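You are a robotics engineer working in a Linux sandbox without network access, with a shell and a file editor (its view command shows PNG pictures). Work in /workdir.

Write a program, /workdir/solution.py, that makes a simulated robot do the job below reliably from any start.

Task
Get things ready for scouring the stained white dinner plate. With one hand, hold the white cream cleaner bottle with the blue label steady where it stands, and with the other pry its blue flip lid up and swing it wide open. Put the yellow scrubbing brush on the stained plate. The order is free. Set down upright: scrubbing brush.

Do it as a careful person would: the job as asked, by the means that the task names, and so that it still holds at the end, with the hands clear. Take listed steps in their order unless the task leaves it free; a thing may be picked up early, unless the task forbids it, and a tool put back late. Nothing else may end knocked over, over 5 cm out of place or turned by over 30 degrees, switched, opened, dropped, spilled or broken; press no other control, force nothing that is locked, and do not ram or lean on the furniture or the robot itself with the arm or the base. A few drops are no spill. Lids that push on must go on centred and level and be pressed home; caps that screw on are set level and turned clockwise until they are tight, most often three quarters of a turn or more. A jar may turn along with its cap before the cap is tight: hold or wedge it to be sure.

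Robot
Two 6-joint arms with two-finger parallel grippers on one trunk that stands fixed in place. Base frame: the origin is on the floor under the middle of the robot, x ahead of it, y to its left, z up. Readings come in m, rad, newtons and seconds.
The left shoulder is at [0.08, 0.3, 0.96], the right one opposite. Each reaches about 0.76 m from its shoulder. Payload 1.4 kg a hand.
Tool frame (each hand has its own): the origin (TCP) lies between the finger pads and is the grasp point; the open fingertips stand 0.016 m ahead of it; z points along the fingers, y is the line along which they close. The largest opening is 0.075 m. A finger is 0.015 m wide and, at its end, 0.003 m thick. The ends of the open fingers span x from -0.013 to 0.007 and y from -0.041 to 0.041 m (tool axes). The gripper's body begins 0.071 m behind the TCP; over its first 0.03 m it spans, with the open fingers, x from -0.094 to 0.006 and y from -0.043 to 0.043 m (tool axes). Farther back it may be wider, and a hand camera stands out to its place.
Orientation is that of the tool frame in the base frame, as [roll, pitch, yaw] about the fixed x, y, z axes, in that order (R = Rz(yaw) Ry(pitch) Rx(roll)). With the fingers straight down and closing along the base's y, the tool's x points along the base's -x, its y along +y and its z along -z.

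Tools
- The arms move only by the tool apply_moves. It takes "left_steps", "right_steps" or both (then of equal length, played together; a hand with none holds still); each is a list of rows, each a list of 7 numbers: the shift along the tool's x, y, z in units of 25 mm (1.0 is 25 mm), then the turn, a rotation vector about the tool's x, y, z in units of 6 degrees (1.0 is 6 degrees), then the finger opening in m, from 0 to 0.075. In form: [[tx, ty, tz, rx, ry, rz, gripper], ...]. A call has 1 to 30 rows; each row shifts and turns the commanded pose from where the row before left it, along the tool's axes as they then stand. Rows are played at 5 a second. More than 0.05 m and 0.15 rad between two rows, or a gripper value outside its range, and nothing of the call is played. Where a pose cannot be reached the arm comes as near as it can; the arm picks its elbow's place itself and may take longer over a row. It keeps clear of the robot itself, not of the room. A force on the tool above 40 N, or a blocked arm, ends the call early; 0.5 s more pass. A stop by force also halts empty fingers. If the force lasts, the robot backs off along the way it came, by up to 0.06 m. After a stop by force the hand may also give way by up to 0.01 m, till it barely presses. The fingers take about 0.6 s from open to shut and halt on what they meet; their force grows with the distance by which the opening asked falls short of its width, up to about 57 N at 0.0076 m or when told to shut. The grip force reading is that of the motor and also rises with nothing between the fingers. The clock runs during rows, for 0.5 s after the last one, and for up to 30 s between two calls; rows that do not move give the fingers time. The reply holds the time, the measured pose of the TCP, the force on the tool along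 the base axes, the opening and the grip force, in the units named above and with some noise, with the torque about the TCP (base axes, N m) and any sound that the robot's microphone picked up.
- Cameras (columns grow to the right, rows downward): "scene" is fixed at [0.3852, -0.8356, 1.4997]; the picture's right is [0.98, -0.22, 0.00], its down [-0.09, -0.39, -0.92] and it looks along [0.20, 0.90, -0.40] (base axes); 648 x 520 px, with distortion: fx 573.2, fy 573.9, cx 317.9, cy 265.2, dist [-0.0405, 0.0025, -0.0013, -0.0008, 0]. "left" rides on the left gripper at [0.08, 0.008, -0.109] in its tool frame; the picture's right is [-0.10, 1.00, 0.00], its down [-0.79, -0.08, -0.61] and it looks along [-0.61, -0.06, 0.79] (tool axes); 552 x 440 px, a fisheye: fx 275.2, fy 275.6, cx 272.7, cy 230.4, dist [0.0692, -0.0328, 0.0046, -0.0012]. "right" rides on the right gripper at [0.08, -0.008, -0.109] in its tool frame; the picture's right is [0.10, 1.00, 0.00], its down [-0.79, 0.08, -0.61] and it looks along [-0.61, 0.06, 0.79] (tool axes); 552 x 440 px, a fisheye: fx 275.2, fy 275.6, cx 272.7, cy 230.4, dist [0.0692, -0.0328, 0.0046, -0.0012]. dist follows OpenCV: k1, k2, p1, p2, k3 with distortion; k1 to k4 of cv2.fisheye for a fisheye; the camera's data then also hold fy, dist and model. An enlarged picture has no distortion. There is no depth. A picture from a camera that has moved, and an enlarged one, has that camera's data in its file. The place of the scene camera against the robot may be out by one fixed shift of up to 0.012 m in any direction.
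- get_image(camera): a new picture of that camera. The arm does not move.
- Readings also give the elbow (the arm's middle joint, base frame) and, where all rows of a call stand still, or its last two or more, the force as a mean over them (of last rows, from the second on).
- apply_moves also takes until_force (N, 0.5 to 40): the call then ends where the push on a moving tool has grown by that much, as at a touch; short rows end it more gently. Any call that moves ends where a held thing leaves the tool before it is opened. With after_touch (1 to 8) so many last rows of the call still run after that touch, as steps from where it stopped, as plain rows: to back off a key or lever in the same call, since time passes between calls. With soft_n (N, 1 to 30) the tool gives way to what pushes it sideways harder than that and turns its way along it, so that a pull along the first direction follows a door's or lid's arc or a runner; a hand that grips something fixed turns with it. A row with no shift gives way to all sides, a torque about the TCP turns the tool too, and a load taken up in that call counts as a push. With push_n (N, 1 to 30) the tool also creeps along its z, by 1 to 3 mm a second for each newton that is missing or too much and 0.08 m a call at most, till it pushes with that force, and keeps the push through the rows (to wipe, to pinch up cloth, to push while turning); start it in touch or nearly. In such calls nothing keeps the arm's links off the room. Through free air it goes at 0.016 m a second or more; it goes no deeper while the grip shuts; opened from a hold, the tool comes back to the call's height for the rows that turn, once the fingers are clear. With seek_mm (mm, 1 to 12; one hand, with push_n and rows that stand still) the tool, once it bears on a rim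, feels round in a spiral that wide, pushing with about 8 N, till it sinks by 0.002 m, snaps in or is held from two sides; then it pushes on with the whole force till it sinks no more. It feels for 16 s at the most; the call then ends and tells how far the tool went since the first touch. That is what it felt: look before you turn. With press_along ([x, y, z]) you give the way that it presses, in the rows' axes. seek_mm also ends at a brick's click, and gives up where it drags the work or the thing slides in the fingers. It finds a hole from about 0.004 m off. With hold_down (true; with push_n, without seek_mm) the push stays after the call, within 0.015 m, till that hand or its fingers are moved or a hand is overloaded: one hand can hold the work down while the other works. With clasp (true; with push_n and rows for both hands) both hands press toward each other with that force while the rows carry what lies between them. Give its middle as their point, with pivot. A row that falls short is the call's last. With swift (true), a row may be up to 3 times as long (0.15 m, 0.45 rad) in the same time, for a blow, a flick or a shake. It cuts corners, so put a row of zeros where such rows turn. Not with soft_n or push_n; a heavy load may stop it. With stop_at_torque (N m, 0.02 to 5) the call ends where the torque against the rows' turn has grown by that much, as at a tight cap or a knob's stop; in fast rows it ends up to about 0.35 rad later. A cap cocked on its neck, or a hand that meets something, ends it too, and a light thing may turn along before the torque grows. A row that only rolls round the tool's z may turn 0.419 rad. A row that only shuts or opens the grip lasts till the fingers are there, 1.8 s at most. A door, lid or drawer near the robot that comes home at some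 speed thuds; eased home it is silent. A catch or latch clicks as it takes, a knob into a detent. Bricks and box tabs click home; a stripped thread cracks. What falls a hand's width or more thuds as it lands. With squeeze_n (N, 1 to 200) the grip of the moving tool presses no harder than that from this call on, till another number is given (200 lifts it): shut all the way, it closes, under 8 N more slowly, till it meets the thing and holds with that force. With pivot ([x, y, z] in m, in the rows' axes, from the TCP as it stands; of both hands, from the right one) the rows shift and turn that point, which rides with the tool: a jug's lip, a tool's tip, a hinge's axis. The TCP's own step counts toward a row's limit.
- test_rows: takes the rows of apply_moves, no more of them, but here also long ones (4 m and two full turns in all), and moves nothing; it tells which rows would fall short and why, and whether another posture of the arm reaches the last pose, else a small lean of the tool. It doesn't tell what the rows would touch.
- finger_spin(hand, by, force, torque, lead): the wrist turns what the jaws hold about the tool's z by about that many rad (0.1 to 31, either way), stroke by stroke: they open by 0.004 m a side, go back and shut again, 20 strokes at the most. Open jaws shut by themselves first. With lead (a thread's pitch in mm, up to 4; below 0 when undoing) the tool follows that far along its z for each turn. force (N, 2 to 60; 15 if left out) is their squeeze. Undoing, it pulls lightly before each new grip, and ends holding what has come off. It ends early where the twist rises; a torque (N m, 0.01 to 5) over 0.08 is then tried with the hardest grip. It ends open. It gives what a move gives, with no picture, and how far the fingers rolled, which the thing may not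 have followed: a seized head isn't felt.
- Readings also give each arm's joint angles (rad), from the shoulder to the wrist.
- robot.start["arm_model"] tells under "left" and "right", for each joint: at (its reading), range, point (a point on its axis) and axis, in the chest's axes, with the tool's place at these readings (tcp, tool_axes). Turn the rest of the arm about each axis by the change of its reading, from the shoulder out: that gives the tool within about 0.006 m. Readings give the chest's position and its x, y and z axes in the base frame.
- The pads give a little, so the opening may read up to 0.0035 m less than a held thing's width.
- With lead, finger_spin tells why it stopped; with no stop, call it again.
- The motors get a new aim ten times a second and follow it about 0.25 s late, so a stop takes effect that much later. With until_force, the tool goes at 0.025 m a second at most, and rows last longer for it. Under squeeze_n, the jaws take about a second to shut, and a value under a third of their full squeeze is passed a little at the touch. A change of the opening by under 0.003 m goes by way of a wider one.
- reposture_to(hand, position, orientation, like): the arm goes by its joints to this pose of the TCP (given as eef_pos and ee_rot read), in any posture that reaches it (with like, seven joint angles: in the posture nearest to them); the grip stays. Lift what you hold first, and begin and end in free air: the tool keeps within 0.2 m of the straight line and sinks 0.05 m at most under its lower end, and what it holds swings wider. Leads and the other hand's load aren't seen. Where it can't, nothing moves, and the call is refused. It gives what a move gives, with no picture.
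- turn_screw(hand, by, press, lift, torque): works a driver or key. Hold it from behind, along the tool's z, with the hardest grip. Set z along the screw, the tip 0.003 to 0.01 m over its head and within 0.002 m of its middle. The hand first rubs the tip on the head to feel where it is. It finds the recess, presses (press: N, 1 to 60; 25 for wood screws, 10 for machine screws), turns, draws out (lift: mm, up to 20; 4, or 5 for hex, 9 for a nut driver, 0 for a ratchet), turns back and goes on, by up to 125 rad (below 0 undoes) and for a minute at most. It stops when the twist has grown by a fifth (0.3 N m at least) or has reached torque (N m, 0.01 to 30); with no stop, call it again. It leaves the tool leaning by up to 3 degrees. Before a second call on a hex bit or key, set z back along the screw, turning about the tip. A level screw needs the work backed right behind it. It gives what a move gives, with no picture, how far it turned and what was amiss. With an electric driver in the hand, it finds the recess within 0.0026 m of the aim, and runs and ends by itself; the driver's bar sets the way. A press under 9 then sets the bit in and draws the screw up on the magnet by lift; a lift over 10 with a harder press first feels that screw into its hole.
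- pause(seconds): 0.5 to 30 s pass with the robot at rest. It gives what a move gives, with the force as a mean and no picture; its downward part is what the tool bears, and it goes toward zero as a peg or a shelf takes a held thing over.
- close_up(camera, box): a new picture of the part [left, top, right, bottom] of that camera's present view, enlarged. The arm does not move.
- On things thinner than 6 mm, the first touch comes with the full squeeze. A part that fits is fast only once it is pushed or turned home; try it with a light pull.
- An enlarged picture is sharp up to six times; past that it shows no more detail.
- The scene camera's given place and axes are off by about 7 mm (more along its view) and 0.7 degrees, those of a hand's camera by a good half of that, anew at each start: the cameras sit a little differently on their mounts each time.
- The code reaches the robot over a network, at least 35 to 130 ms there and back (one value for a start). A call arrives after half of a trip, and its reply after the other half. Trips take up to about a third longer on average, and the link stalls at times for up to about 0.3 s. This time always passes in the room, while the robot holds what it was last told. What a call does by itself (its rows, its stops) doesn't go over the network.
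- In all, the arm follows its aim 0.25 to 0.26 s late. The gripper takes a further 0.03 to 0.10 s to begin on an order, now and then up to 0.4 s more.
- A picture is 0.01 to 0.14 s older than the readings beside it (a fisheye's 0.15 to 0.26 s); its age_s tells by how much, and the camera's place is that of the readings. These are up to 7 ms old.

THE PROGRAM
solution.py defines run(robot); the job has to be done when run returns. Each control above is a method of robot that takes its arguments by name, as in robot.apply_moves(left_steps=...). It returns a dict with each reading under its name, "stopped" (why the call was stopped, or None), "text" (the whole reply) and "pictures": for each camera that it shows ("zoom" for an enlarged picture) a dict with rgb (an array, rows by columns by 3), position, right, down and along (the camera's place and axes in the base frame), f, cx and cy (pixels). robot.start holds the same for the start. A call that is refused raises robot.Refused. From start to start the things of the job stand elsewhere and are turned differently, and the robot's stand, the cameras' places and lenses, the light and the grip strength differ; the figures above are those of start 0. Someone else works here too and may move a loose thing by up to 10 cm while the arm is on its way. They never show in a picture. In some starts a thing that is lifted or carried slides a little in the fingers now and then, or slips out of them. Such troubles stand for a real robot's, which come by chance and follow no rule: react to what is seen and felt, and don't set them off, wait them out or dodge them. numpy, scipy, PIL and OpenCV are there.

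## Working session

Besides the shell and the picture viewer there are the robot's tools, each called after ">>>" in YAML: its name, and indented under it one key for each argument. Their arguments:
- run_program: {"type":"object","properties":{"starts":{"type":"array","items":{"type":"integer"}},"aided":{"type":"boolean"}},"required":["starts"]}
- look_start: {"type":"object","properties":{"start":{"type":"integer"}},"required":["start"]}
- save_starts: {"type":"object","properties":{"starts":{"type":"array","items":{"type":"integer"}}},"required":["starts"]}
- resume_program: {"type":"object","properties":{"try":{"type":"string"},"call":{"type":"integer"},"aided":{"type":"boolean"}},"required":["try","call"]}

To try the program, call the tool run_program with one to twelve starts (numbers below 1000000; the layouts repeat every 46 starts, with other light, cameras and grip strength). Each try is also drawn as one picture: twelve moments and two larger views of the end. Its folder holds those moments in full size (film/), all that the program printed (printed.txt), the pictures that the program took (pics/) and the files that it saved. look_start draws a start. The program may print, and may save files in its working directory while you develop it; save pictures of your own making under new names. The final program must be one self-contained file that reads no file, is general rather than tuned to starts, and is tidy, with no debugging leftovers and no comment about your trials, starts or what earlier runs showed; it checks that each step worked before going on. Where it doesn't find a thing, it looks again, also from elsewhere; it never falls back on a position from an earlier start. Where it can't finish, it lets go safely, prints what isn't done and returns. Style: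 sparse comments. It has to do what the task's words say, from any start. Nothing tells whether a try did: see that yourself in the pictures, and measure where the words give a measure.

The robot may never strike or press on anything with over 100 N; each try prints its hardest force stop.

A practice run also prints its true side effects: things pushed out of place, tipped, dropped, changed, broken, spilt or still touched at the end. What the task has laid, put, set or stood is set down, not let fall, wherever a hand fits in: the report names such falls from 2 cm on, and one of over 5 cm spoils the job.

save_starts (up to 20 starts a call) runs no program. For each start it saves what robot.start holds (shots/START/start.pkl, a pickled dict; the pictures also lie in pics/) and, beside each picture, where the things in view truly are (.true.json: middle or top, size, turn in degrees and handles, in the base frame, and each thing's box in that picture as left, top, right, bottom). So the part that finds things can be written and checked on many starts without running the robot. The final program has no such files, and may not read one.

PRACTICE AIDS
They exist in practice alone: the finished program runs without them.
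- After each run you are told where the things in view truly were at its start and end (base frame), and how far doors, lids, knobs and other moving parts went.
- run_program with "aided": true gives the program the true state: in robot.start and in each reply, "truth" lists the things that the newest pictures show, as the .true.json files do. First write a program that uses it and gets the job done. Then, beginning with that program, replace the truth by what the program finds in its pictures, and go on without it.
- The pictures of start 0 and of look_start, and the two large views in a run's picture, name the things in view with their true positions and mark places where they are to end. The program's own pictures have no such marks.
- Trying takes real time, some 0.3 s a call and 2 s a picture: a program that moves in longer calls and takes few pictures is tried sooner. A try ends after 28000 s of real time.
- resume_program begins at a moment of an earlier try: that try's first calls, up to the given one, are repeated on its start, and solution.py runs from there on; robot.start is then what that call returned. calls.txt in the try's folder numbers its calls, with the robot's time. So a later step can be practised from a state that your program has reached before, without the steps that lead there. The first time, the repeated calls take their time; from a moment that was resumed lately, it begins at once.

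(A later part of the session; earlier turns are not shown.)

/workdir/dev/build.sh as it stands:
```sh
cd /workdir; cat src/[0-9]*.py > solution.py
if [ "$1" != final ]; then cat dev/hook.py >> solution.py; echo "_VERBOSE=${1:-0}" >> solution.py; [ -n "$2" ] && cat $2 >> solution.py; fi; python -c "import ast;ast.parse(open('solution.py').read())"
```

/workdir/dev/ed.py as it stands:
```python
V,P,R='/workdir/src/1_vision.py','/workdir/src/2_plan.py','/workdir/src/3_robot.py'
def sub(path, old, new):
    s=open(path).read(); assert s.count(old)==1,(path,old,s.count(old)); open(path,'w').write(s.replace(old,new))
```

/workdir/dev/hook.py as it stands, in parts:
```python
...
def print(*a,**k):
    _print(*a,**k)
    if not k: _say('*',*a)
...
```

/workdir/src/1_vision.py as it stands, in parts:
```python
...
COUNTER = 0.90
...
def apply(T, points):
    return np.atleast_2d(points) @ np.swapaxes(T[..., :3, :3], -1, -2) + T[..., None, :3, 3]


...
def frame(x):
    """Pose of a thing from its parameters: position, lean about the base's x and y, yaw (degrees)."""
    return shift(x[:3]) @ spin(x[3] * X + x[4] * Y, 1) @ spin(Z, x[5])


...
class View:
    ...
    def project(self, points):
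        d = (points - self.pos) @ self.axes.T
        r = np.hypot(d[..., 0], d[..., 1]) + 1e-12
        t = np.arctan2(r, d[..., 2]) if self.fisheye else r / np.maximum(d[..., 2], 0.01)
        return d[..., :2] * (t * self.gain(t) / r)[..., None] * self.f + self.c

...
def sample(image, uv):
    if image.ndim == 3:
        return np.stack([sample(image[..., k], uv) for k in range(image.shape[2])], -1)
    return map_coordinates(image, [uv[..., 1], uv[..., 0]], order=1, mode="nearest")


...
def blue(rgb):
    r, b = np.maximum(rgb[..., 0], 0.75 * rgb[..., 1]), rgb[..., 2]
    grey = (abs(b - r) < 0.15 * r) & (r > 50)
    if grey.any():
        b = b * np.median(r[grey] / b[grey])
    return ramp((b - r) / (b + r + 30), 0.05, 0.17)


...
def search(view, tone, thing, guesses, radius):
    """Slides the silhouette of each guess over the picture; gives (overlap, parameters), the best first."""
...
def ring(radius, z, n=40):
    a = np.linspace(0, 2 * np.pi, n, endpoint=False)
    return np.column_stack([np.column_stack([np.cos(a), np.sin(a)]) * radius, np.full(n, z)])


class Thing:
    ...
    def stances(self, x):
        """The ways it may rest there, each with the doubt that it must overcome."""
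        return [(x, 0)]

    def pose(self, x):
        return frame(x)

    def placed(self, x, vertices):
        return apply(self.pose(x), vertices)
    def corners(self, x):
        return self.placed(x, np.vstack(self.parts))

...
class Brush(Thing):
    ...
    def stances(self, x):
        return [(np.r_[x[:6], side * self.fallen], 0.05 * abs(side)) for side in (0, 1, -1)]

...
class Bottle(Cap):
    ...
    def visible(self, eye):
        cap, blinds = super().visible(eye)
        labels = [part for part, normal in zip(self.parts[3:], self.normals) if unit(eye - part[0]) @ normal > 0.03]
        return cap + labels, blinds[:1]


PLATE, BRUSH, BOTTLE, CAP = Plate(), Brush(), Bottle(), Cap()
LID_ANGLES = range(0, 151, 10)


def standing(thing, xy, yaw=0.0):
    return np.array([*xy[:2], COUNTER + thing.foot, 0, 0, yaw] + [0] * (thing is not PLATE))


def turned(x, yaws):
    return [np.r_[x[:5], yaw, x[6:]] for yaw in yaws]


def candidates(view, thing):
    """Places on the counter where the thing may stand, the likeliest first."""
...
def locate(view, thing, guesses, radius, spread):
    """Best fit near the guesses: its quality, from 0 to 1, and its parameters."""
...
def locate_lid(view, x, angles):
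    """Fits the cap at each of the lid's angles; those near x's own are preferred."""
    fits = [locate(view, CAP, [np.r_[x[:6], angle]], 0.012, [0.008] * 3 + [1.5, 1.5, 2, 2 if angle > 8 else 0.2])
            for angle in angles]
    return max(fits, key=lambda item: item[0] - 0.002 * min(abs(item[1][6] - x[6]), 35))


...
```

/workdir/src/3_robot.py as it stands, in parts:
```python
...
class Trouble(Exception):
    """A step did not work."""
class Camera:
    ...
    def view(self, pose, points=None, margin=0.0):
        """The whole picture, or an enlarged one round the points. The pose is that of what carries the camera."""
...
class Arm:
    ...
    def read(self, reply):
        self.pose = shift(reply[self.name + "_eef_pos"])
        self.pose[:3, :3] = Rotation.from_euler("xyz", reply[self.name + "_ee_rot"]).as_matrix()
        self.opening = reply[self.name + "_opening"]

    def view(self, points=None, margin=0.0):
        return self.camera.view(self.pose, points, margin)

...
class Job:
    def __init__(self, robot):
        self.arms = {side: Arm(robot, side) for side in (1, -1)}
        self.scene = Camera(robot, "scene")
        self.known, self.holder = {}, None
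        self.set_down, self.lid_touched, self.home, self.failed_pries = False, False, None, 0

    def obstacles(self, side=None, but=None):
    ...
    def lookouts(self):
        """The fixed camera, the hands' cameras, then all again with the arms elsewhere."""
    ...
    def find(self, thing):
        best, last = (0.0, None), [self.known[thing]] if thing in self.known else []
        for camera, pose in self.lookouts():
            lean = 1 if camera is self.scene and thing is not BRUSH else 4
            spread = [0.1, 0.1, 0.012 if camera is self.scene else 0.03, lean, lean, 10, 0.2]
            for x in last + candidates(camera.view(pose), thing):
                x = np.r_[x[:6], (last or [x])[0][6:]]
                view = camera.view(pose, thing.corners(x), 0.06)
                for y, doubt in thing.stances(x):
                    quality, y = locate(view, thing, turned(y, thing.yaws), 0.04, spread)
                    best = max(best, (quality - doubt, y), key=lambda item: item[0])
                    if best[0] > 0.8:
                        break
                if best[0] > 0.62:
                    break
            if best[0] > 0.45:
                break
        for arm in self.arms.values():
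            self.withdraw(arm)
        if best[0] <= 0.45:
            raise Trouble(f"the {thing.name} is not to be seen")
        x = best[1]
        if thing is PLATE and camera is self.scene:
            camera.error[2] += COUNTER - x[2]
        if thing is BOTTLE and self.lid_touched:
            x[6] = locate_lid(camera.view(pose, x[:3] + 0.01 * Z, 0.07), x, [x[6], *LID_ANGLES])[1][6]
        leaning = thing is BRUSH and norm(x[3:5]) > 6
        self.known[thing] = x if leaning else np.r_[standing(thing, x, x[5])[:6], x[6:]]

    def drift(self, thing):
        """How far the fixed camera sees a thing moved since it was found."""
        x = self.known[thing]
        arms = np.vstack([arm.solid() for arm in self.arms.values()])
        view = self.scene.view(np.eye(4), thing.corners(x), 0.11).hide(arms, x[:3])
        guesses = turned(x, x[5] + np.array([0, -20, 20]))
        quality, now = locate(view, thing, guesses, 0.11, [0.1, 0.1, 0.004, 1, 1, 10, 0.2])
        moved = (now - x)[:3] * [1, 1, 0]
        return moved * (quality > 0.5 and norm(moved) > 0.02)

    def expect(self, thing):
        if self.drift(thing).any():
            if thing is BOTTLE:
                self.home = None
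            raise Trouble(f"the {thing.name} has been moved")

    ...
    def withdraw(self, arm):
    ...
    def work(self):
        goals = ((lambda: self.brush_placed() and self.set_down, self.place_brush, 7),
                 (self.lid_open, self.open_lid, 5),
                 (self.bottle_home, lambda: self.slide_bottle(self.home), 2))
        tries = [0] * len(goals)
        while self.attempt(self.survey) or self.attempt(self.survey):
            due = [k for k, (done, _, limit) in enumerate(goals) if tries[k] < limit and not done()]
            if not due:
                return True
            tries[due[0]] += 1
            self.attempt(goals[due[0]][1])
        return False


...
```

View /workdir/dev/m.png

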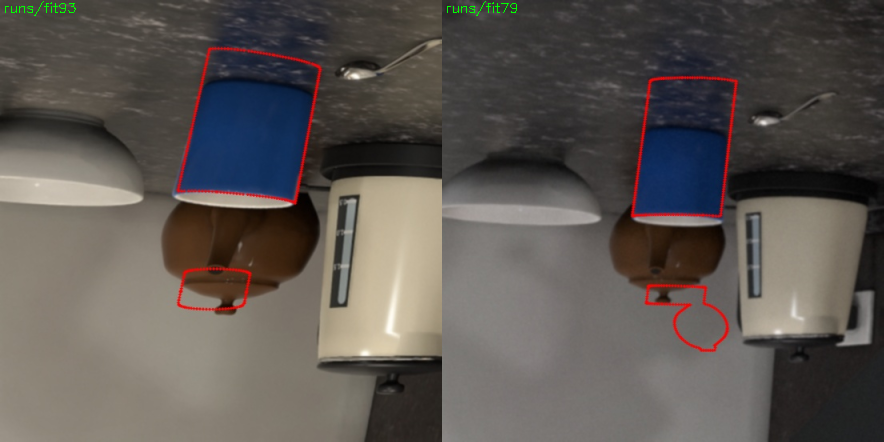

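```bash
cd /workdir && python - <<'EOF'
import sys,re; sys.path.insert(0,'dev')
from ed import *
sub(V,'''    def pose(self, x):
        return frame(x)

''','''    def whole(self, view, x):
        """Whether the view shows the part that tells it from other things of its colour."""
        return True

    def pose(self, x):
        return frame(x)

''')
sub(V,'''        return cap + labels, blinds[:1]
''','''        return cap + labels, blinds[:1]

    def whole(self, view, x):
        return sample(blue(view.rgb), view.project(apply(frame(x), ring(0.012, -0.006)))).mean() > 0.3
''')
sub(R,'''        for camera, pose in self.lookouts():
''','''        for n, (camera, pose) in enumerate(self.lookouts()):
''')
sub(R,'''                    best = max(best, (quality - doubt, y), key=lambda item: item[0])
''','''                    best = max(best, (quality * thing.whole(view, y) - doubt, y), key=lambda item: item[0])
''')
sub(R,'''            if best[0] > 0.45:
                break
''','''            if best[0] > (0.62 if n < 2 else 0.45):
                break
''')
sub(R,"return moved * (quality > 0.5 and norm(moved) > 0.02)","return moved * (quality > 0.72 and norm(moved) > 0.025)")
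sub(R,'''        if self.drift(thing).any():
''','''        """Breaks off if the thing has been moved; after a few such alarms, the hand's own sight decides."""
        if self.alarms < 3 and self.drift(thing).any():
            self.alarms += 1
''')
sub(R,'''        self.known, self.holder = {}, None
        self.set_down, self.lid_touched, self.home, self.failed_pries = False, False, None, 0
''','''        self.known, self.holder, self.home = {}, None, None
        self.set_down, self.lid_touched, self.failed_pries, self.alarms = False, False, 0, 0
''')
sub(R,"self.place_brush, 7)","self.place_brush, 9)")
EOF
sed -n '/def find/,/def drift/p' src/3_robot.py
cat > dev/t31.py <<'EOF'
import glob,re,numpy as np
for d in sorted(glob.glob('/workdir/runs/0[2-9]*_*')):
    try: L=open(d+'/dbg.txt').read().split('\n')
    except: continue
    plan=t=j=None
    for i,l in enumerate(L):
        if l.startswith('plan brush'): plan=l[11:]
        m=re.search(r'Brush .* true (\[.*\])',l)
        if m: t=m[1]
        m=re.match(r'\s+c(\d+) jaws \w+ \(0',l)
        if m: j=int(m[1])
        if re.match(r'c\d+ .*held thing',l):
            nx=[re.search(r'true (\[.*\])',k)[1] for k in L[i:] if re.search(r'Brush .* true \[',k)]
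            print(d[-12:],'+%d'%(int(l.split()[0][1:])-(j or 0)),re.search(r'row \d+',l)[0],plan,'|',t,'->',nx[0] if nx else None)
EOF
python dev/t31.py
```

```text
    def find(self, thing):
        best, last = (0.0, None), [self.known[thing]] if thing in self.known else []
        for n, (camera, pose) in enumerate(self.lookouts()):
            lean = 1 if camera is self.scene and thing is not BRUSH else 4
            spread = [0.1, 0.1, 0.012 if camera is self.scene else 0.03, lean, lean, 10, 0.2]
            for x in last + candidates(camera.view(pose), thing):
                x = np.r_[x[:6], (last or [x])[0][6:]]
                view = camera.view(pose, thing.corners(x), 0.06)
                for y, doubt in thing.stances(x):
                    quality, y = locate(view, thing, turned(y, thing.yaws), 0.04, spread)
                    best = max(best, (quality * thing.whole(view, y) - doubt, y), key=lambda item: item[0])
                    if best[0] > 0.8:
                        break
                if best[0] > 0.62:
                    break
            if best[0] > (0.62 if n < 2 else 0.45):
                break
        for arm in self.arms.values():
            self.withdraw(arm)
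        if best[0] <= 0.45:
            raise Trouble(f"the {thing.name} is not to be seen")
        x = best[1]
        if thing is PLATE and camera is self.scene:
            camera.error[2] += COUNTER - x[2]
        if thing is BOTTLE and self.lid_touched:
            x[6] = locate_lid(camera.view(pose, x[:3] + 0.01 * Z, 0.07), x, [x[6], *LID_ANGLES])[1][6]
        leaning = thing is BRUSH and norm(x[3:5]) > 6
        self.known[thing] = x if leaning else np.r_[standing(thing, x, x[5])[:6], x[6:]]

    def drift(self, thing):
s/027_start0 +1 row 12 0.7 -1 h0 t25 r0 [720 -98 911|0.0 0.0 17.0] | [485 -124 900|0.0 0.0 72.0] -> [502 -120 900|0.0 0.0 72.0]
s/030_start1 +1 row 15 3.2 -1 h0 t20 r0 [806 -241 911|0.0 0.0 4.5] | [562 -91 900|0.0 0.0 33.0] -> [631 -137 900|0.0 0.0 35.0]
s/030_start4 +1 row 9 1.1 -1 h0 t25 r0 [768 -279 911|0.0 0.0 1.7] | [507 -74 900|0.0 0.0 43.0] -> [497 -80 900|0.0 0.0 41.0]
/031_start38 +1 row 11 5.3 -1 h-172 t18 r24 [714 35 911|0.0 0.0 -172.1] | [476 78 900|0.0 0.0 -124.0] -> [502 60 900|0.0 0.0 -120.0]
/031_start40 +1 row 10 1.0 -1 h180 t30 r0 [717 -154 911|0.0 0.0 -167.5] | [532 98 900|0.0 0.0 -137.0] -> [533 95 900|0.0 0.0 -137.0]
/033_start27 +1 row 4 5.5 -1 h176 t20 r-12 [759 -85 911|0.0 0.0 -162.9] | [756 -95 905|7.0 0.0 -166.0] -> [756 -95 905|7.0 0.0 -166.0]
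/034_start11 +3 row 2 4.7 1 h-172 t18 r24 [735 8 911|0.0 0.0 146.6] | [470 47 900|0.0 0.0 -178.0] -> [452 30 900|0.0 0.0 -152.0]
/036_start36 +2 row 1 4.6 -1 h0 t20 r0 [743 -17 911|0.0 0.0 22.5] | [454 -1 900|0.0 0.0 24.0] -> [442 -9 900|0.0 0.0 29.0]
/036_start39 +6 row 1 2.7 -1 h180 t20 r0 [766 -193 911|0.0 0.0 -171.3] | [548 -142 900|0.0 0.0 -105.0] -> [531 -137 879|106.0 0.0 -124.0]
/036_start44 +5 row 3 4.5 -1 h172 t18 r-24 [784 -319 911|0.0 0.0 -171.5] | [547 -193 900|0.0 0.0 -100.0] -> [576 -257 900|0.0 0.0 -160.0]
/036_start44 +2 row 1 3.9 -1 h-176 t20 r12 [784 -319 911|0.0 0.0 178.5] | [576 -257 900|0.0 0.0 -160.0] -> [556 -269 900|0.0 0.0 -149.0]
/036_start44 +2 row 1 3.9 -1 h-176 t20 r12 [784 -319 911|0.0 0.0 178.5] | [556 -269 900|0.0 0.0 -149.0] -> [541 -281 900|0.0 0.0 -141.0]
040_start119 +1 row 8 6.8 -1 h173 t15 r-24 [768 -87 911|0.0 0.0 -153.3] | [771 -88 905|6.0 0.0 -151.0] -> [771 -88 905|6.0 0.0 -151.0]
040_start137 +6 row 2 6.1 -1 h-173 t15 r24 [794 -167 911|0.0 0.0 -179.7] | [563 -246 900|0.0 0.0 151.0] -> [598 -312 879|106.0 0.0 151.0]
/040_start99 +1 row 11 3.5 -1 h0 t20 r0 [776 -108 911|0.0 0.0 15.0] | [787 -119 906|5.0 0.0 12.0] -> [787 -119 906|5.0 0.0 12.0]
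044_start187 +3 row 3 4.2 1 h0 t30 r0 [438 -119 900|0.0 0.0 -4.1] | [434 -127 900|0.0 0.0 -58.0] -> [499 -88 879|106.0 0.0 -29.0]
044_start188 +2 row 1 4.8 -1 h13 t27 r24 [767 -277 911|0.0 0.0 -8.1] | [507 -74 900|0.0 0.0 43.0] -> [500 -89 900|0.0 0.0 53.0]
044_start195 +8 row 2 3.5 -1 h180 t20 r0 [724 -22 911|0.0 0.0 -157.3] | [470 47 900|0.0 0.0 -178.0] -> [642 -11 910|8.0 0.0 -178.0]
```

```bash
cd /workdir && python - <<'EOF'
import sys,re; sys.path.insert(0,'dev')
from ed import *
s=open(R).read()
a=s.index('    def find(self'); b=s.index('    def drift(self')
new='''    def look(self, thing, camera, pose):
        """The quality and the parameters of the thing's best fit from one lookout."""
        fixed, best = camera is self.scene, (0.0, None)
        lean = 1 if fixed and thing is not BRUSH else 4
        spread = [0.1, 0.1, 0.012 if fixed else 0.03, lean, lean, 10, 0.2]
        last = [self.known[thing]] if thing in self.known else []
        for x in last + candidates(camera.view(pose), thing):
            x = np.r_[x[:6], (last or [x])[0][6:]]
            view = camera.view(pose, thing.corners(x), 0.06)
            for y, doubt in thing.stances(x):
                quality, y = locate(view, thing, turned(y, thing.yaws), 0.04, spread)
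                best = max(best, (quality * thing.whole(view, y) - doubt, y), key=lambda item: item[0])
                if best[0] > 0.8:
                    break
            if best[0] > SURE:
                break
        quality, x = best
        if quality > LIKELY and thing is PLATE and fixed:
            camera.error[2] += COUNTER - x[2]
        if quality > LIKELY and thing is BOTTLE and self.lid_touched:
            x[6] = locate_lid(camera.view(pose, x[:3] + 0.01 * Z, 0.07), x, [x[6], *LID_ANGLES])[1][6]
        return best

    def find(self, thing):
        quality, x = 0.0, None
        for n, lookout in enumerate(self.lookouts()):
            quality, x = max((quality, x), self.look(thing, *lookout), key=lambda item: item[0])
            if quality > (SURE if n < 2 else LIKELY):
                break
        for arm in self.arms.values():
            self.withdraw(arm)
        if quality <= LIKELY:
            raise Trouble(f"the {thing.name} is not to be seen")
        leaning = thing is BRUSH and norm(x[3:5]) > 6
        self.known[thing] = x if leaning else np.r_[standing(thing, x, x[5])[:6], x[6:]]

'''
open(R,'w').write(s[:a]+new+s[b:])
sub(V,"LID_ANGLES = range(0, 151, 10)\n","LID_ANGLES = range(0, 151, 10)\nLIKELY, SURE = 0.45, 0.62  # qualities of a fit\n")
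EOF
bash dev/build.sh 0
```

```text
(no output)
```

>>> run_program:
  starts: [188,197,198,199,200,201,202,203,204,205,206,207]
  aided: true

```text
start 188: the program ran to its end; ended at 365 s after 277 calls; force stops 0; side effects: scrubbing brush tipped; scrubbing brush was let fall 3 cm into its place; picture: runs/045_start188/film.png
truly, at the start (base frame, m): cream cleaner middle [0.602, 0.1, 1.003], turned 18.0 degrees; cream cleaner flip lid middle [0.602, 0.1, 1.11], turned to -0.0 degrees (shut 0.0, open 150.0); scrubbing brush middle [0.507, -0.074, 0.942], turned 43.0 degrees; dinner plate middle [0.77, -0.271, 0.912], turned -90.0 degrees; dishwasher start button middle [0.395, -0.31, 0.771], slid to -0.0 (shut 0.0, open 0.002); dishwasher power button middle [0.395, 0.03, 0.771], slid to -0.0 (shut 0.0, open 0.002); dishwasher program dial middle [0.386, -0.03, 0.777], turned to 0.0 degrees (shut 0.0, open 240.0); dishwasher tablet middle [0.629, 0.603, 0.903], turned -126.0 degrees; washing-up liquid bottle middle [0.754, 0.444, 0.966], turned -135.0 degrees; striped dishcloth middle [0.714, 0.534, 0.922], its own corners [[0.71, 0.453, 0.913], [0.708, 0.455, 0.91], [0.713, 0.452, 0.924], [0.712, 0.452, 0.918]], 27% lying open; checked tea towel middle [0.749, 0.504, 0.903], its own corners [[0.77, 0.353, 0.899], [0.769, 0.355, 0.896], [0.771, 0.35, 0.926], [0.771, 0.348, 0.921]], 27% lying open; bottle cap middle [0.756, 0.444, 1.019], turned -135.0 degrees; pull nozzle middle [0.756, 0.444, 1.037], slid to -0.0 (shut 0.0, open 0.004); dishwasher tablet middle [0.655, 0.654, 0.904], turned -126.0 degrees; scouring sponge middle [0.792, 0.5, 0.922]; sink plug middle [0.792, 0.5, 0.948], turned -133.0 degrees
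truly, at the end (base frame, m): cream cleaner middle [0.596, 0.113, 1.003], turned 22.0 degrees; cream cleaner flip lid middle [0.581, 0.15, 1.114], turned to 150.0 degrees (shut 0.0, open 150.0); scrubbing brush middle [0.53, -0.169, 0.926], turned 15.0 degrees; dinner plate middle [0.77, -0.271, 0.912], turned -90.0 degrees; dishwasher start button middle [0.395, -0.31, 0.771], slid to -0.0 (shut 0.0, open 0.002)
truly, parts that move: cream cleaner flip lid turns from 0 (shut) to 150 (open) degrees: -0 at the start, -0 to 150 on the way, 150 at the end; dishwasher start button slides from 0 (shut) to 2 (open) mm: -0 at the start, -0 to -0 on the way, -0 at the end; dishwasher power button slides from 0 (shut) to 2 (open) mm: -0 at the start, -0 to -0 on the way, -0 at the end; dishwasher program dial turns from 0 (shut) to 240 (open) degrees: 0 at the start, 0 to 0 on the way, 0 at the end; pull nozzle slides from 0 (shut) to 4 (open) mm: -0 at the start, -0 to -0 on the way, -0 at the end; plug ring turns from 0 (shut) to 100 (open) degrees: -0 at the start, -0 to -0 on the way, -0 at the end
the right hand was stopped: stopped in row 2 (right hand): the held thing left the tool; the commanded pose is now the measured one
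the right hand was stopped: stopped in row 1 (right hand): the held thing left the tool; the commanded pose is now the measured one
the brush or the plate is out of reach
the brush or the plate is out of reach
the brush or the plate is out of reach
the brush or the plate is out of reach
the brush or the plate is out of reach
the brush or the plate is out of reach
the brush or the plate is out of reach
Not done: the brush does not stand on the plate.

start 197: the program ran to its end; ended at 415 s after 316 calls; force stops 0; side effects: scrubbing brush tipped; scrubbing brush was dropped, not set down; scrubbing brush was let fall 5 cm into its place; picture: runs/045_start197/film.png
truly, at the start (base frame, m): cream cleaner middle [0.5, 0.199, 1.003], turned -76.0 degrees; cream cleaner flip lid middle [0.5, 0.199, 1.11], turned to -0.0 degrees (shut 0.0, open 150.0); scrubbing brush middle [0.525, 0.039, 0.942], turned -24.0 degrees; dinner plate middle [0.77, -0.006, 0.912], turned -90.0 degrees; dishwasher power button middle [0.395, 0.28, 0.771], slid to -0.0 (shut 0.0, open 0.002); dishwasher program dial middle [0.386, 0.22, 0.777], turned to 0.0 degrees (shut 0.0, open 240.0); dishwasher start button middle [0.395, -0.06, 0.771], slid to -0.0 (shut 0.0, open 0.002); middle cupboard drawer middle [0.606, -0.386, 0.771], slid to 0.0 (shut 0.0, open 0.473); teaspoon middle [0.65, -0.55, 0.907], turned -90.0 degrees
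truly, at the end (base frame, m): cream cleaner middle [0.498, 0.195, 1.003], turned -72.0 degrees; cream cleaner flip lid middle [0.536, 0.207, 1.114], turned to 148.5 degrees (shut 0.0, open 150.0); scrubbing brush middle [0.553, 0.098, 0.926], turned 7.0 degrees; dinner plate middle [0.77, -0.006, 0.912], turned -90.0 degrees; dishwasher program dial middle [0.386, 0.22, 0.777], turned to 0.0 degrees (shut 0.0, open 240.0); dishwasher power button middle [0.395, 0.28, 0.771], slid to -0.0 (shut 0.0, open 0.002)
truly, parts that move: cream cleaner flip lid turns from 0 (shut) to 150 (open) degrees: -0 at the start, -0 to 148.5 on the way, 148.5 at the end; dishwasher power button slides from 0 (shut) to 2 (open) mm: -0 at the start, -0 to -0 on the way, -0 at the end; dishwasher program dial turns from 0 (shut) to 240 (open) degrees: 0 at the start, 0 to 0 on the way, 0 at the end; dishwasher start button slides from 0 (shut) to 2 (open) mm: -0 at the start, -0 to -0 on the way, -0 at the end; middle cupboard drawer slides from 0 (shut) to 473 (open) mm: 0 at the start, 0 to 0 on the way, 0 at the end
the brush has been moved
the right hand was stopped: stopped in row 2 (right hand): the held thing left the tool; the commanded pose is now the measured one
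the right hand was stopped: stopped in row 3 (right hand): the held thing left the tool; the commanded pose is now the measured one
the brush or the plate is out of reach
the brush or the plate is out of reach
the brush or the plate is out of reach
the brush or the plate is out of reach
the brush or the plate is out of reach
the brush or the plate is out of reach
Not done: the brush does not stand on the plate.

start 198: the program ran to its end; ended at 332 s after 225 calls; force stops 0; side effects: none; picture: runs/045_start198/film.png
truly, at the start (base frame, m): cream cleaner middle [0.588, 0.196, 1.003], turned -145.0 degrees; cream cleaner flip lid middle [0.588, 0.196, 1.11], turned to -0.0 degrees (shut 0.0, open 150.0); scrubbing brush middle [0.514, -0.113, 0.942], turned 85.0 degrees; dinner plate middle [0.785, -0.166, 0.912], turned 94.0 degrees; dishwasher start button middle [0.495, -0.21, 0.771], slid to -0.0 (shut 0.0, open 0.002); dishwasher power button middle [0.495, 0.13, 0.771], slid to -0.0 (shut 0.0, open 0.002); dishwasher program dial middle [0.486, 0.07, 0.777], turned to 0.0 degrees (shut 0.0, open 240.0); middle cupboard drawer middle [0.706, -0.536, 0.771], slid to 0.0 (shut 0.0, open 0.473)
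truly, at the end (base frame, m): cream cleaner middle [0.588, 0.195, 1.003], turned -145.0 degrees; cream cleaner flip lid middle [0.61, 0.163, 1.116], turned to 143.1 degrees (shut 0.0, open 150.0); scrubbing brush middle [0.779, -0.164, 0.948], turned 11.0 degrees; dinner plate middle [0.785, -0.166, 0.912], turned 94.0 degrees; dishwasher start button middle [0.495, -0.21, 0.771], slid to -0.0 (shut 0.0, open 0.002)
truly, parts that move: cream cleaner flip lid turns from 0 (shut) to 150 (open) degrees: -0 at the start, -0 to 143.1 on the way, 143.1 at the end; dishwasher start button slides from 0 (shut) to 2 (open) mm: -0 at the start, -0 to -0 on the way, -0 at the end; dishwasher power button slides from 0 (shut) to 2 (open) mm: -0 at the start, -0 to -0 on the way, -0 at the end; dishwasher program dial turns from 0 (shut) to 240 (open) degrees: 0 at the start, 0 to 0 on the way, 0 at the end; middle cupboard drawer slides from 0 (shut) to 473 (open) mm: 0 at the start, 0 to 0 on the way, 0 at the end; pull nozzle slides from 0 (shut) to 4 (open) mm: -0 at the start, -0 to -0 on the way, -0 at the end
the brush has been moved

start 199: the program ran to its end; ended at 363 s after 256 calls; force stops 0; side effects: none; picture: runs/045_start199/film.png
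truly, at the start (base frame, m): cream cleaner middle [0.531, 0.028, 1.003], turned 90.0 degrees; cream cleaner flip lid middle [0.531, 0.028, 1.11], turned to -0.0 degrees (shut 0.0, open 150.0); scrubbing brush middle [0.512, -0.216, 0.942], turned 141.0 degrees; dinner plate middle [0.752, -0.2, 0.912], turned -90.0 degrees; dishwasher power button middle [0.395, 0.23, 0.771], slid to -0.0 (shut 0.0, open 0.002); dishwasher program dial middle [0.386, 0.17, 0.777], turned to 0.0 degrees (shut 0.0, open 240.0); dishwasher start button middle [0.395, -0.11, 0.771], slid to -0.0 (shut 0.0, open 0.002); middle cupboard drawer middle [0.606, -0.436, 0.771], slid to 0.0 (shut 0.0, open 0.473)
truly, at the end (base frame, m): cream cleaner middle [0.529, 0.025, 1.003], turned 90.0 degrees; cream cleaner flip lid middle [0.49, 0.026, 1.114], turned to 150.0 degrees (shut 0.0, open 150.0); scrubbing brush middle [0.748, -0.203, 0.948], turned -173.0 degrees; dinner plate middle [0.752, -0.2, 0.912], turned -90.0 degrees; dishwasher program dial middle [0.386, 0.17, 0.777], turned to 0.0 degrees (shut 0.0, open 240.0); dishwasher start button middle [0.395, -0.11, 0.771], slid to -0.0 (shut 0.0, open 0.002)
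truly, parts that move: cream cleaner flip lid turns from 0 (shut) to 150 (open) degrees: -0 at the start, -0 to 150 on the way, 150 at the end; dishwasher power button slides from 0 (shut) to 2 (open) mm: -0 at the start, -0 to -0 on the way, -0 at the end; dishwasher program dial turns from 0 (shut) to 240 (open) degrees: 0 at the start, 0 to 0 on the way, 0 at the end; dishwasher start button slides from 0 (shut) to 2 (open) mm: -0 at the start, -0 to -0 on the way, -0 at the end; middle cupboard drawer slides from 0 (shut) to 473 (open) mm: 0 at the start, 0 to 0 on the way, 0 at the end
the right hand was stopped: stopped in row 2 (right hand): the held thing left the tool; the commanded pose is now the measured one

start 200: the program ran to its end; ended at 390 s after 269 calls; force stops 0; side effects: none; picture: runs/045_start200/film.png
truly, at the start (base frame, m): cream cleaner middle [0.474, 0.073, 1.003], turned 137.0 degrees; cream cleaner flip lid middle [0.474, 0.073, 1.11], turned to -0.0 degrees (shut 0.0, open 150.0); scrubbing brush middle [0.555, -0.127, 0.942], turned -66.0 degrees; dinner plate middle [0.771, -0.12, 0.912], turned -90.0 degrees; dishwasher power button middle [0.445, 0.28, 0.771], slid to -0.0 (shut 0.0, open 0.002); dishwasher program dial middle [0.436, 0.22, 0.777], turned to 0.0 degrees (shut 0.0, open 240.0); dishwasher start button middle [0.445, -0.06, 0.771], slid to -0.0 (shut 0.0, open 0.002); middle cupboard drawer middle [0.656, -0.386, 0.771], slid to 0.0 (shut 0.0, open 0.473)
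truly, at the end (base frame, m): cream cleaner middle [0.473, 0.072, 1.003], turned 136.0 degrees; cream cleaner flip lid middle [0.446, 0.043, 1.114], turned to 150.0 degrees (shut 0.0, open 150.0); scrubbing brush middle [0.768, -0.116, 0.948], turned 13.0 degrees; dinner plate middle [0.771, -0.12, 0.912], turned -90.0 degrees; dishwasher program dial middle [0.436, 0.22, 0.777], turned to 0.0 degrees (shut 0.0, open 240.0)
truly, parts that move: cream cleaner flip lid turns from 0 (shut) to 150 (open) degrees: -0 at the start, -0 to 150 on the way, 150 at the end; dishwasher power button slides from 0 (shut) to 2 (open) mm: -0 at the start, -0 to -0 on the way, -0 at the end; dishwasher program dial turns from 0 (shut) to 240 (open) degrees: 0 at the start, 0 to 0 on the way, 0 at the end; dishwasher start button slides from 0 (shut) to 2 (open) mm: -0 at the start, -0 to -0 on the way, -0 at the end; middle cupboard drawer slides from 0 (shut) to 473 (open) mm: 0 at the start, 0 to 0 on the way, 0 at the end

start 201: the program ran to its end; ended at 315 s after 217 calls; force stops 0; side effects: none; picture: runs/045_start201/film.png
truly, at the start (base frame, m): cream cleaner middle [0.458, 0.106, 1.003], turned -31.0 degrees; cream cleaner flip lid middle [0.458, 0.106, 1.11], turned to -0.0 degrees (shut 0.0, open 150.0); scrubbing brush middle [0.54, -0.135, 0.942], turned -45.0 degrees; dinner plate middle [0.77, -0.23, 0.912], turned -90.0 degrees; dishwasher power button middle [0.395, 0.23, 0.771], slid to -0.0 (shut 0.0, open 0.002); dishwasher program dial middle [0.386, 0.17, 0.777], turned to 0.0 degrees (shut 0.0, open 240.0); dishwasher start button middle [0.395, -0.11, 0.771], slid to -0.0 (shut 0.0, open 0.002); middle cupboard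 drawer middle [0.606, -0.436, 0.771], slid to 0.0 (shut 0.0, open 0.473)
truly, at the end (base frame, m): cream cleaner middle [0.461, 0.105, 1.003], turned -31.0 degrees; cream cleaner flip lid middle [0.481, 0.138, 1.115], turned to 146.2 degrees (shut 0.0, open 150.0); scrubbing brush middle [0.767, -0.228, 0.948], turned 7.0 degrees; dinner plate middle [0.77, -0.23, 0.912], turned -90.0 degrees; dishwasher program dial middle [0.386, 0.17, 0.777], turned to 0.0 degrees (shut 0.0, open 240.0); dishwasher start button middle [0.395, -0.11, 0.771], slid to -0.0 (shut 0.0, open 0.002)
truly, parts that move: cream cleaner flip lid turns from 0 (shut) to 150 (open) degrees: -0 at the start, -0 to 146.2 on the way, 146.2 at the end; dishwasher power button slides from 0 (shut) to 2 (open) mm: -0 at the start, -0 to -0 on the way, -0 at the end; dishwasher program dial turns from 0 (shut) to 240 (open) degrees: 0 at the start, 0 to 0 on the way, 0 at the end; dishwasher start button slides from 0 (shut) to 2 (open) mm: -0 at the start, -0 to -0 on the way, -0 at the end; middle cupboard drawer slides from 0 (shut) to 473 (open) mm: 0 at the start, 0 to 0 on the way, 0 at the end

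start 202: the program ran to its end; ended at 271 s after 194 calls; force stops 0; side effects: none; picture: runs/045_start202/film.png
truly, at the start (base frame, m): cream cleaner middle [0.393, 0.281, 1.003], turned 98.0 degrees; cream cleaner flip lid middle [0.393, 0.281, 1.11], turned to -0.0 degrees (shut 0.0, open 150.0); scrubbing brush middle [0.433, 0.156, 0.942], turned -180.0 degrees; dinner plate middle [0.751, -0.033, 0.912], turned 179.0 degrees; dishwasher start button middle [0.395, -0.06, 0.771], slid to -0.0 (shut 0.0, open 0.002); middle cupboard drawer middle [0.606, -0.386, 0.771], slid to 0.0 (shut 0.0, open 0.473); dishwasher power button middle [0.395, 0.28, 0.771], slid to -0.0 (shut 0.0, open 0.002); dishwasher program dial middle [0.386, 0.22, 0.777], turned to 0.0 degrees (shut 0.0, open 240.0); teaspoon middle [0.65, -0.55, 0.907], turned -90.0 degrees
truly, at the end (base frame, m): cream cleaner middle [0.392, 0.283, 1.003], turned 99.0 degrees; cream cleaner flip lid middle [0.353, 0.277, 1.114], turned to 150.0 degrees (shut 0.0, open 150.0); scrubbing brush middle [0.731, -0.04, 0.955], turned -160.0 degrees; dinner plate middle [0.751, -0.033, 0.912], turned 179.0 degrees; dishwasher program dial middle [0.386, 0.22, 0.777], turned to 0.0 degrees (shut 0.0, open 240.0); dishwasher power button middle [0.395, 0.28, 0.771], slid to -0.0 (shut 0.0, open 0.002)
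truly, parts that move: cream cleaner flip lid turns from 0 (shut) to 150 (open) degrees: -0 at the start, -0 to 150 on the way, 150 at the end; dishwasher start button slides from 0 (shut) to 2 (open) mm: -0 at the start, -0 to -0 on the way, -0 at the end; middle cupboard drawer slides from 0 (shut) to 473 (open) mm: 0 at the start, 0 to 0 on the way, 0 at the end; dishwasher power button slides from 0 (shut) to 2 (open) mm: -0 at the start, -0 to -0 on the way, -0 at the end; dishwasher program dial turns from 0 (shut) to 240 (open) degrees: 0 at the start, 0 to 0 on the way, 0 at the end

start 203: the program ran to its end; ended at 258 s after 175 calls; force stops 0; side effects: none; picture: runs/045_start203/film.png
truly, at the start (base frame, m): cream cleaner middle [0.407, 0.122, 1.003], turned 13.0 degrees; cream cleaner flip lid middle [0.407, 0.122, 1.11], turned to -0.0 degrees (shut 0.0, open 150.0); scrubbing brush middle [0.527, -0.021, 0.942], turned -173.0 degrees; dinner plate middle [0.77, -0.162, 0.912], turned -90.0 degrees; dishwasher power button middle [0.395, 0.18, 0.771], slid to -0.0 (shut 0.0, open 0.002); dishwasher start button middle [0.395, -0.16, 0.771], slid to -0.0 (shut 0.0, open 0.002); dishwasher program dial middle [0.386, 0.12, 0.777], turned to 0.0 degrees (shut 0.0, open 240.0); middle cupboard drawer middle [0.606, -0.486, 0.771], slid to 0.0 (shut 0.0, open 0.473)
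truly, at the end (base frame, m): cream cleaner middle [0.407, 0.123, 1.003], turned 12.0 degrees; cream cleaner flip lid middle [0.399, 0.161, 1.114], turned to 150.0 degrees (shut 0.0, open 150.0); scrubbing brush middle [0.766, -0.163, 0.948], turned -169.0 degrees; dinner plate middle [0.77, -0.162, 0.912], turned -90.0 degrees; dishwasher start button middle [0.395, -0.16, 0.771], slid to -0.0 (shut 0.0, open 0.002); dishwasher program dial middle [0.386, 0.12, 0.777], turned to 0.0 degrees (shut 0.0, open 240.0)
truly, parts that move: cream cleaner flip lid turns from 0 (shut) to 150 (open) degrees: -0 at the start, -0 to 150 on the way, 150 at the end; dishwasher power button slides from 0 (shut) to 2 (open) mm: -0 at the start, -0 to -0 on the way, -0 at the end; dishwasher start button slides from 0 (shut) to 2 (open) mm: -0 at the start, -0 to -0 on the way, -0 at the end; dishwasher program dial turns from 0 (shut) to 240 (open) degrees: 0 at the start, 0 to 0 on the way, 0 at the end; middle cupboard drawer slides from 0 (shut) to 473 (open) mm: 0 at the start, 0 to 0 on the way, 0 at the end

start 204: the program ran to its end; ended at 412 s after 265 calls; force stops 0; side effects: none; picture: runs/045_start204/film.png
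truly, at the start (base frame, m): cream cleaner middle [0.605, 0.04, 1.003], turned 110.0 degrees; cream cleaner flip lid middle [0.605, 0.04, 1.11], turned to -0.0 degrees (shut 0.0, open 150.0); scrubbing brush middle [0.467, -0.019, 0.942], turned 101.0 degrees; dinner plate middle [0.82, -0.187, 0.912], turned -90.0 degrees; dishwasher power button middle [0.445, 0.28, 0.771], slid to -0.0 (shut 0.0, open 0.002); dishwasher program dial middle [0.436, 0.22, 0.777], turned to 0.0 degrees (shut 0.0, open 240.0); dishwasher start button middle [0.445, -0.06, 0.771], slid to -0.0 (shut 0.0, open 0.002); middle cupboard drawer middle [0.656, -0.386, 0.771], slid to 0.0 (shut 0.0, open 0.473)
truly, at the end (base frame, m): cream cleaner middle [0.605, 0.039, 1.003], turned 109.0 degrees; cream cleaner flip lid middle [0.568, 0.027, 1.114], turned to 150.0 degrees (shut 0.0, open 150.0); scrubbing brush middle [0.817, -0.189, 0.948], turned -4.0 degrees; dinner plate middle [0.82, -0.187, 0.912], turned -90.0 degrees; dishwasher program dial middle [0.436, 0.22, 0.777], turned to 0.0 degrees (shut 0.0, open 240.0)
truly, parts that move: cream cleaner flip lid turns from 0 (shut) to 150 (open) degrees: -0 at the start, -0 to 150 on the way, 150 at the end; dishwasher power button slides from 0 (shut) to 2 (open) mm: -0 at the start, -0 to -0 on the way, -0 at the end; dishwasher program dial turns from 0 (shut) to 240 (open) degrees: 0 at the start, 0 to 0 on the way, 0 at the end; dishwasher start button slides from 0 (shut) to 2 (open) mm: -0 at the start, -0 to -0 on the way, -0 at the end; middle cupboard drawer slides from 0 (shut) to 473 (open) mm: 0 at the start, 0 to 0 on the way, 0 at the end

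start 205: the program ran to its end; ended at 281 s after 189 calls; force stops 0; side effects: none; picture: runs/045_start205/film.png
truly, at the start (base frame, m): cream cleaner middle [0.559, 0.11, 1.003], turned 151.0 degrees; cream cleaner flip lid middle [0.559, 0.11, 1.11], turned to -0.0 degrees (shut 0.0, open 150.0); scrubbing brush middle [0.547, -0.146, 0.942], turned -144.0 degrees; dinner plate middle [0.818, -0.125, 0.912], turned 92.0 degrees; dishwasher start button middle [0.495, -0.21, 0.771], slid to -0.0 (shut 0.0, open 0.002); dishwasher power button middle [0.495, 0.13, 0.771], slid to -0.0 (shut 0.0, open 0.002); dishwasher program dial middle [0.486, 0.07, 0.777], turned to 0.0 degrees (shut 0.0, open 240.0); middle cupboard drawer middle [0.706, -0.536, 0.771], slid to 0.0 (shut 0.0, open 0.473)
truly, at the end (base frame, m): cream cleaner middle [0.56, 0.108, 1.003], turned 150.0 degrees; cream cleaner flip lid middle [0.541, 0.074, 1.114], turned to 147.7 degrees (shut 0.0, open 150.0); scrubbing brush middle [0.795, -0.133, 0.955], turned -178.0 degrees; dinner plate middle [0.818, -0.125, 0.912], turned 92.0 degrees
truly, parts that move: cream cleaner flip lid turns from 0 (shut) to 150 (open) degrees: -0 at the start, -0 to 147.7 on the way, 147.7 at the end; dishwasher start button slides from 0 (shut) to 2 (open) mm: -0 at the start, -0 to -0 on the way, -0 at the end; dishwasher power button slides from 0 (shut) to 2 (open) mm: -0 at the start, -0 to -0 on the way, -0 at the end; dishwasher program dial turns from 0 (shut) to 240 (open) degrees: 0 at the start, 0 to 0 on the way, 0 at the end; middle cupboard drawer slides from 0 (shut) to 473 (open) mm: 0 at the start, 0 to 0 on the way, 0 at the end

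start 206: the program ran to its end; ended at 423 s after 276 calls; force stops 0; side effects: none; picture: runs/045_start206/film.png
truly, at the start (base frame, m): cream cleaner middle [0.492, 0.198, 1.003], turned 49.0 degrees; cream cleaner flip lid middle [0.492, 0.198, 1.11], turned to -0.0 degrees (shut 0.0, open 150.0); scrubbing brush middle [0.506, -0.078, 0.942], turned -122.0 degrees; dinner plate middle [0.82, -0.185, 0.912], turned -90.0 degrees; dishwasher start button middle [0.445, -0.26, 0.771], slid to -0.0 (shut 0.0, open 0.002); dishwasher power button middle [0.445, 0.08, 0.771], slid to -0.0 (shut 0.0, open 0.002); dishwasher program dial middle [0.436, 0.02, 0.777], turned to 0.0 degrees (shut 0.0, open 240.0)
truly, at the end (base frame, m): cream cleaner middle [0.492, 0.197, 1.003], turned 49.0 degrees; cream cleaner flip lid middle [0.463, 0.223, 1.114], turned to 150.0 degrees (shut 0.0, open 150.0); scrubbing brush middle [0.81, -0.191, 0.948], turned -159.0 degrees; dinner plate middle [0.814, -0.187, 0.912], turned -91.0 degrees; dishwasher start button middle [0.445, -0.26, 0.771], slid to -0.0 (shut 0.0, open 0.002)
truly, parts that move: cream cleaner flip lid turns from 0 (shut) to 150 (open) degrees: -0 at the start, -0 to 150 on the way, 150 at the end; dishwasher start button slides from 0 (shut) to 2 (open) mm: -0 at the start, -0 to -0 on the way, -0 at the end; dishwasher power button slides from 0 (shut) to 2 (open) mm: -0 at the start, -0 to -0 on the way, -0 at the end; dishwasher program dial turns from 0 (shut) to 240 (open) degrees: 0 at the start, 0 to 0 on the way, 0 at the end; pull nozzle slides from 0 (shut) to 4 (open) mm: -0 at the start, -0 to -0 on the way, -0 at the end
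the right hand was stopped: stopped in row 1 (right hand): the held thing left the tool; the commanded pose is now the measured one
the right hand was stopped: stopped in row 1 (right hand): the held thing left the tool; the commanded pose is now the measured one
the right hand was stopped: stopped in row 3 (right hand): the held thing left the tool; the commanded pose is now the measured one

start 207: the program ran to its end; ended at 310 s after 218 calls; force stops 0; side effects: none; picture: runs/045_start207/film.png
truly, at the start (base frame, m): cream cleaner middle [0.534, 0.281, 1.003], turned -112.0 degrees; cream cleaner flip lid middle [0.534, 0.281, 1.11], turned to -0.0 degrees (shut 0.0, open 150.0); scrubbing brush middle [0.503, 0.029, 0.942], turned -25.0 degrees; dinner plate middle [0.77, -0.09, 0.912], turned -90.0 degrees; dishwasher power button middle [0.395, 0.23, 0.771], slid to -0.0 (shut 0.0, open 0.002); dishwasher program dial middle [0.386, 0.17, 0.777], turned to 0.0 degrees (shut 0.0, open 240.0); dishwasher start button middle [0.395, -0.11, 0.771], slid to -0.0 (shut 0.0, open 0.002); middle cupboard drawer middle [0.606, -0.436, 0.771], slid to 0.0 (shut 0.0, open 0.473)
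truly, at the end (base frame, m): cream cleaner middle [0.533, 0.283, 1.003], turned -112.0 degrees; cream cleaner flip lid middle [0.569, 0.268, 1.115], turned to 146.2 degrees (shut 0.0, open 150.0); scrubbing brush middle [0.765, -0.088, 0.948], turned 15.0 degrees; dinner plate middle [0.769, -0.09, 0.912], turned -90.0 degrees; dishwasher power button middle [0.395, 0.23, 0.771], slid to -0.0 (shut 0.0, open 0.002); dishwasher program dial middle [0.386, 0.17, 0.777], turned to 0.0 degrees (shut 0.0, open 240.0)
truly, parts that move: cream cleaner flip lid turns from 0 (shut) to 150 (open) degrees: -0 at the start, -0 to 146.2 on the way, 146.2 at the end; dishwasher power button slides from 0 (shut) to 2 (open) mm: -0 at the start, -0 to -0 on the way, -0 at the end; dishwasher program dial turns from 0 (shut) to 240 (open) degrees: 0 at the start, 0 to 0 on the way, 0 at the end; dishwasher start button slides from 0 (shut) to 2 (open) mm: -0 at the start, -0 to -0 on the way, -0 at the end; middle cupboard drawer slides from 0 (shut) to 473 (open) mm: 0 at the start, 0 to 0 on the way, 0 at the end; pull nozzle slides from 0 (shut) to 4 (open) mm: -0 at the start, -0 to -0 on the way, -0 at the end
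```

```bash
cd /workdir && python dev/sum.py 045 188 197 206 199 | sed 's/|hold.*//' | cut -c1-420; python dev/t31.py | tail -8; for s in 188 197; do grep -n "Brush" runs/045_start$s/dbg.txt | tail -4 | cut -c1-130; done; sed -n 60,82p runs/045_start188/calls.txt | cut -c1-150
```

```text
188(4) |brush 5.6 -1 h0 t37 r0 J25 !c40   row 2 (right hand): SLIP;  [] |brush 6.1 -1 h-13 t27 r-24 J26 !c69   row 1 (right hand): SLIP;  [] |brush inf * the brush or the plate is out of reach |brush inf * the brush or the plate is out of reach |brush inf * the brush or the plate is out of reach |brush inf * the brush or the plate is out of reach |brush inf * the brush or the plate is out of reach |brush inf * the br
197(13) |brush 3.6 -1 h4 t20 r12 * the brush has been moved |brush 6.2 -1 h15 t20 r36 J24 !c59   row 2 (right hand): SLIP;  [] |brush 6.3 -1 h15 t20 r36 J25 !c97   row 3 (right hand): SLIP;  [] |brush inf * the brush or the plate is out of reach |brush inf * the brush or the plate is out of reach |brush inf * the brush or the plate is out of reach |brush inf * the brush or the plate is out of reach |brush inf * the b
199(15) |brush 1.4 -1 h180 t25 r0 J26 !c40   row 2 (right hand): SLIP;  [] |brush 1.4 -1 h180 t25 r0 J26 
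206(22) |brush 6.0 -1 h173 t15 r-24 J26 !c37   row 1 (right hand): SLIP;  [] |brush 6.0 -1 h173 t15 r-24 J26 !c67   row 1 (right hand): SLIP;  [] |brush 6.0 -1 h173 t15 r-24 J26 !c96   row 3 (right hand): SLIP;  [] |brush 6.0 -1 h173 t15 r-24 J26 
045_start188 +3 row 2 5.6 -1 h0 t37 r0 [487 -75 900|0.0 0.0 77.7] | [507 -74 900|0.0 0.0 43.0] -> [522 -76 900|0.0 0.0 40.0]
045_start188 +2 row 1 6.1 -1 h-13 t27 r-24 [767 -277 911|0.0 0.0 11.8] | [522 -76 900|0.0 0.0 40.0] -> [530 -169 879|106.0 0.0 15.0]
045_start197 +5 row 2 6.2 -1 h15 t20 r36 [746 -20 911|0.0 0.0 2.2] | [473 123 900|0.0 0.0 -24.0] -> [490 86 900|0.0 0.0 -29.0]
045_start197 +6 row 3 6.3 -1 h15 t20 r36 [746 -20 911|0.0 0.0 2.2] | [490 86 900|0.0 0.0 -29.0] -> [553 98 879|106.0 0.0 7.0]
045_start199 +9 row 2 1.4 -1 h180 t25 r0 [743 -206 911|0.0 0.0 -172.2] | [512 -216 900|0.0 0.0 141.0] -> [666 -206 904|11.0 0.0 177.0]
045_start206 +2 row 1 6.0 -1 h173 t15 r-24 [796 -189 911|0.0 0.0 -161.4] | [506 -78 900|0.0 0.0 -122.0] -> [504 -85 900|0.0 0.0 -120.0]
045_start206 +2 row 1 6.0 -1 h173 t15 r-24 [796 -189 911|0.0 0.0 -161.4] | [504 -85 900|0.0 0.0 -120.0] -> [502 -93 900|0.0 0.0 -118.0]
045_start206 +3 row 3 6.0 -1 h173 t15 r-24 [796 -188 911|0.0 0.0 -161.4] | [502 -93 900|0.0 0.0 -118.0] -> [476 -113 900|0.0 0.0 -152.0]
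197:fit138 c275 Brush q0.22 [599 -126 898|1.9 2.8 67.8|-105] true [530 -169 879|106.0 0.0 15.0] S 0.04
198:fit139 c277 Brush q0.53 [535 -216 807|-3.4 7.2 185.4|0] true [530 -169 879|106.0 0.0 15.0] H 0.04
199:fit140 c277 Brush q0.78 [510 -167 857|-1.1 8.2 15.1|106] true [530 -169 879|106.0 0.0 15.0] H 0.04
200:fit141 c277 Brush q0.76 [512 -165 850|15.3 9.9 43.7|-105] true [530 -169 879|106.0 0.0 15.0] H 0.04
96:fit66 c143 Brush q0.79 [546 96 897|0.7 0.8 366.0|-105] true [553 98 879|106.0 0.0 7.0] S 0.04
169:fit105 c316 Brush q0.48 [578 160 848|-3.9 3.6 38.0|0] true [553 98 879|106.0 0.0 7.0] S 0.04
170:fit106 c316 Brush q0.77 [544 74 899|-18.9 -1.3 341.7|105] true [553 98 879|106.0 0.0 7.0] S 0.04
171:fit107 c316 Brush q0.79 [545 93 898|0.8 1.2 6.9|-105] true [553 98 879|106.0 0.0 7.0] S 0.04
60 96.4 s apply_moves
61 96.5 s close_up
62 97.8 s apply_moves
63 100.3 s apply_moves
64 100.4 s close_up
65 102.0 s apply_moves
66 104.4 s apply_moves
67 105.8 s apply_moves
68 107.1 s apply_moves
69 108.2 s apply_moves
70 109.9 s apply_moves
71 112.1 s apply_moves
72 117.2 s apply_moves
73 117.3 s get_image
74 117.7 s close_up
75 117.8 s get_image
76 119.0 s close_up
77 119.5 s get_image
78 119.8 s close_up
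79 120.6 s get_image
80 121.3 s close_up
81 122.0 s close_up
82 122.7 s close_up
```

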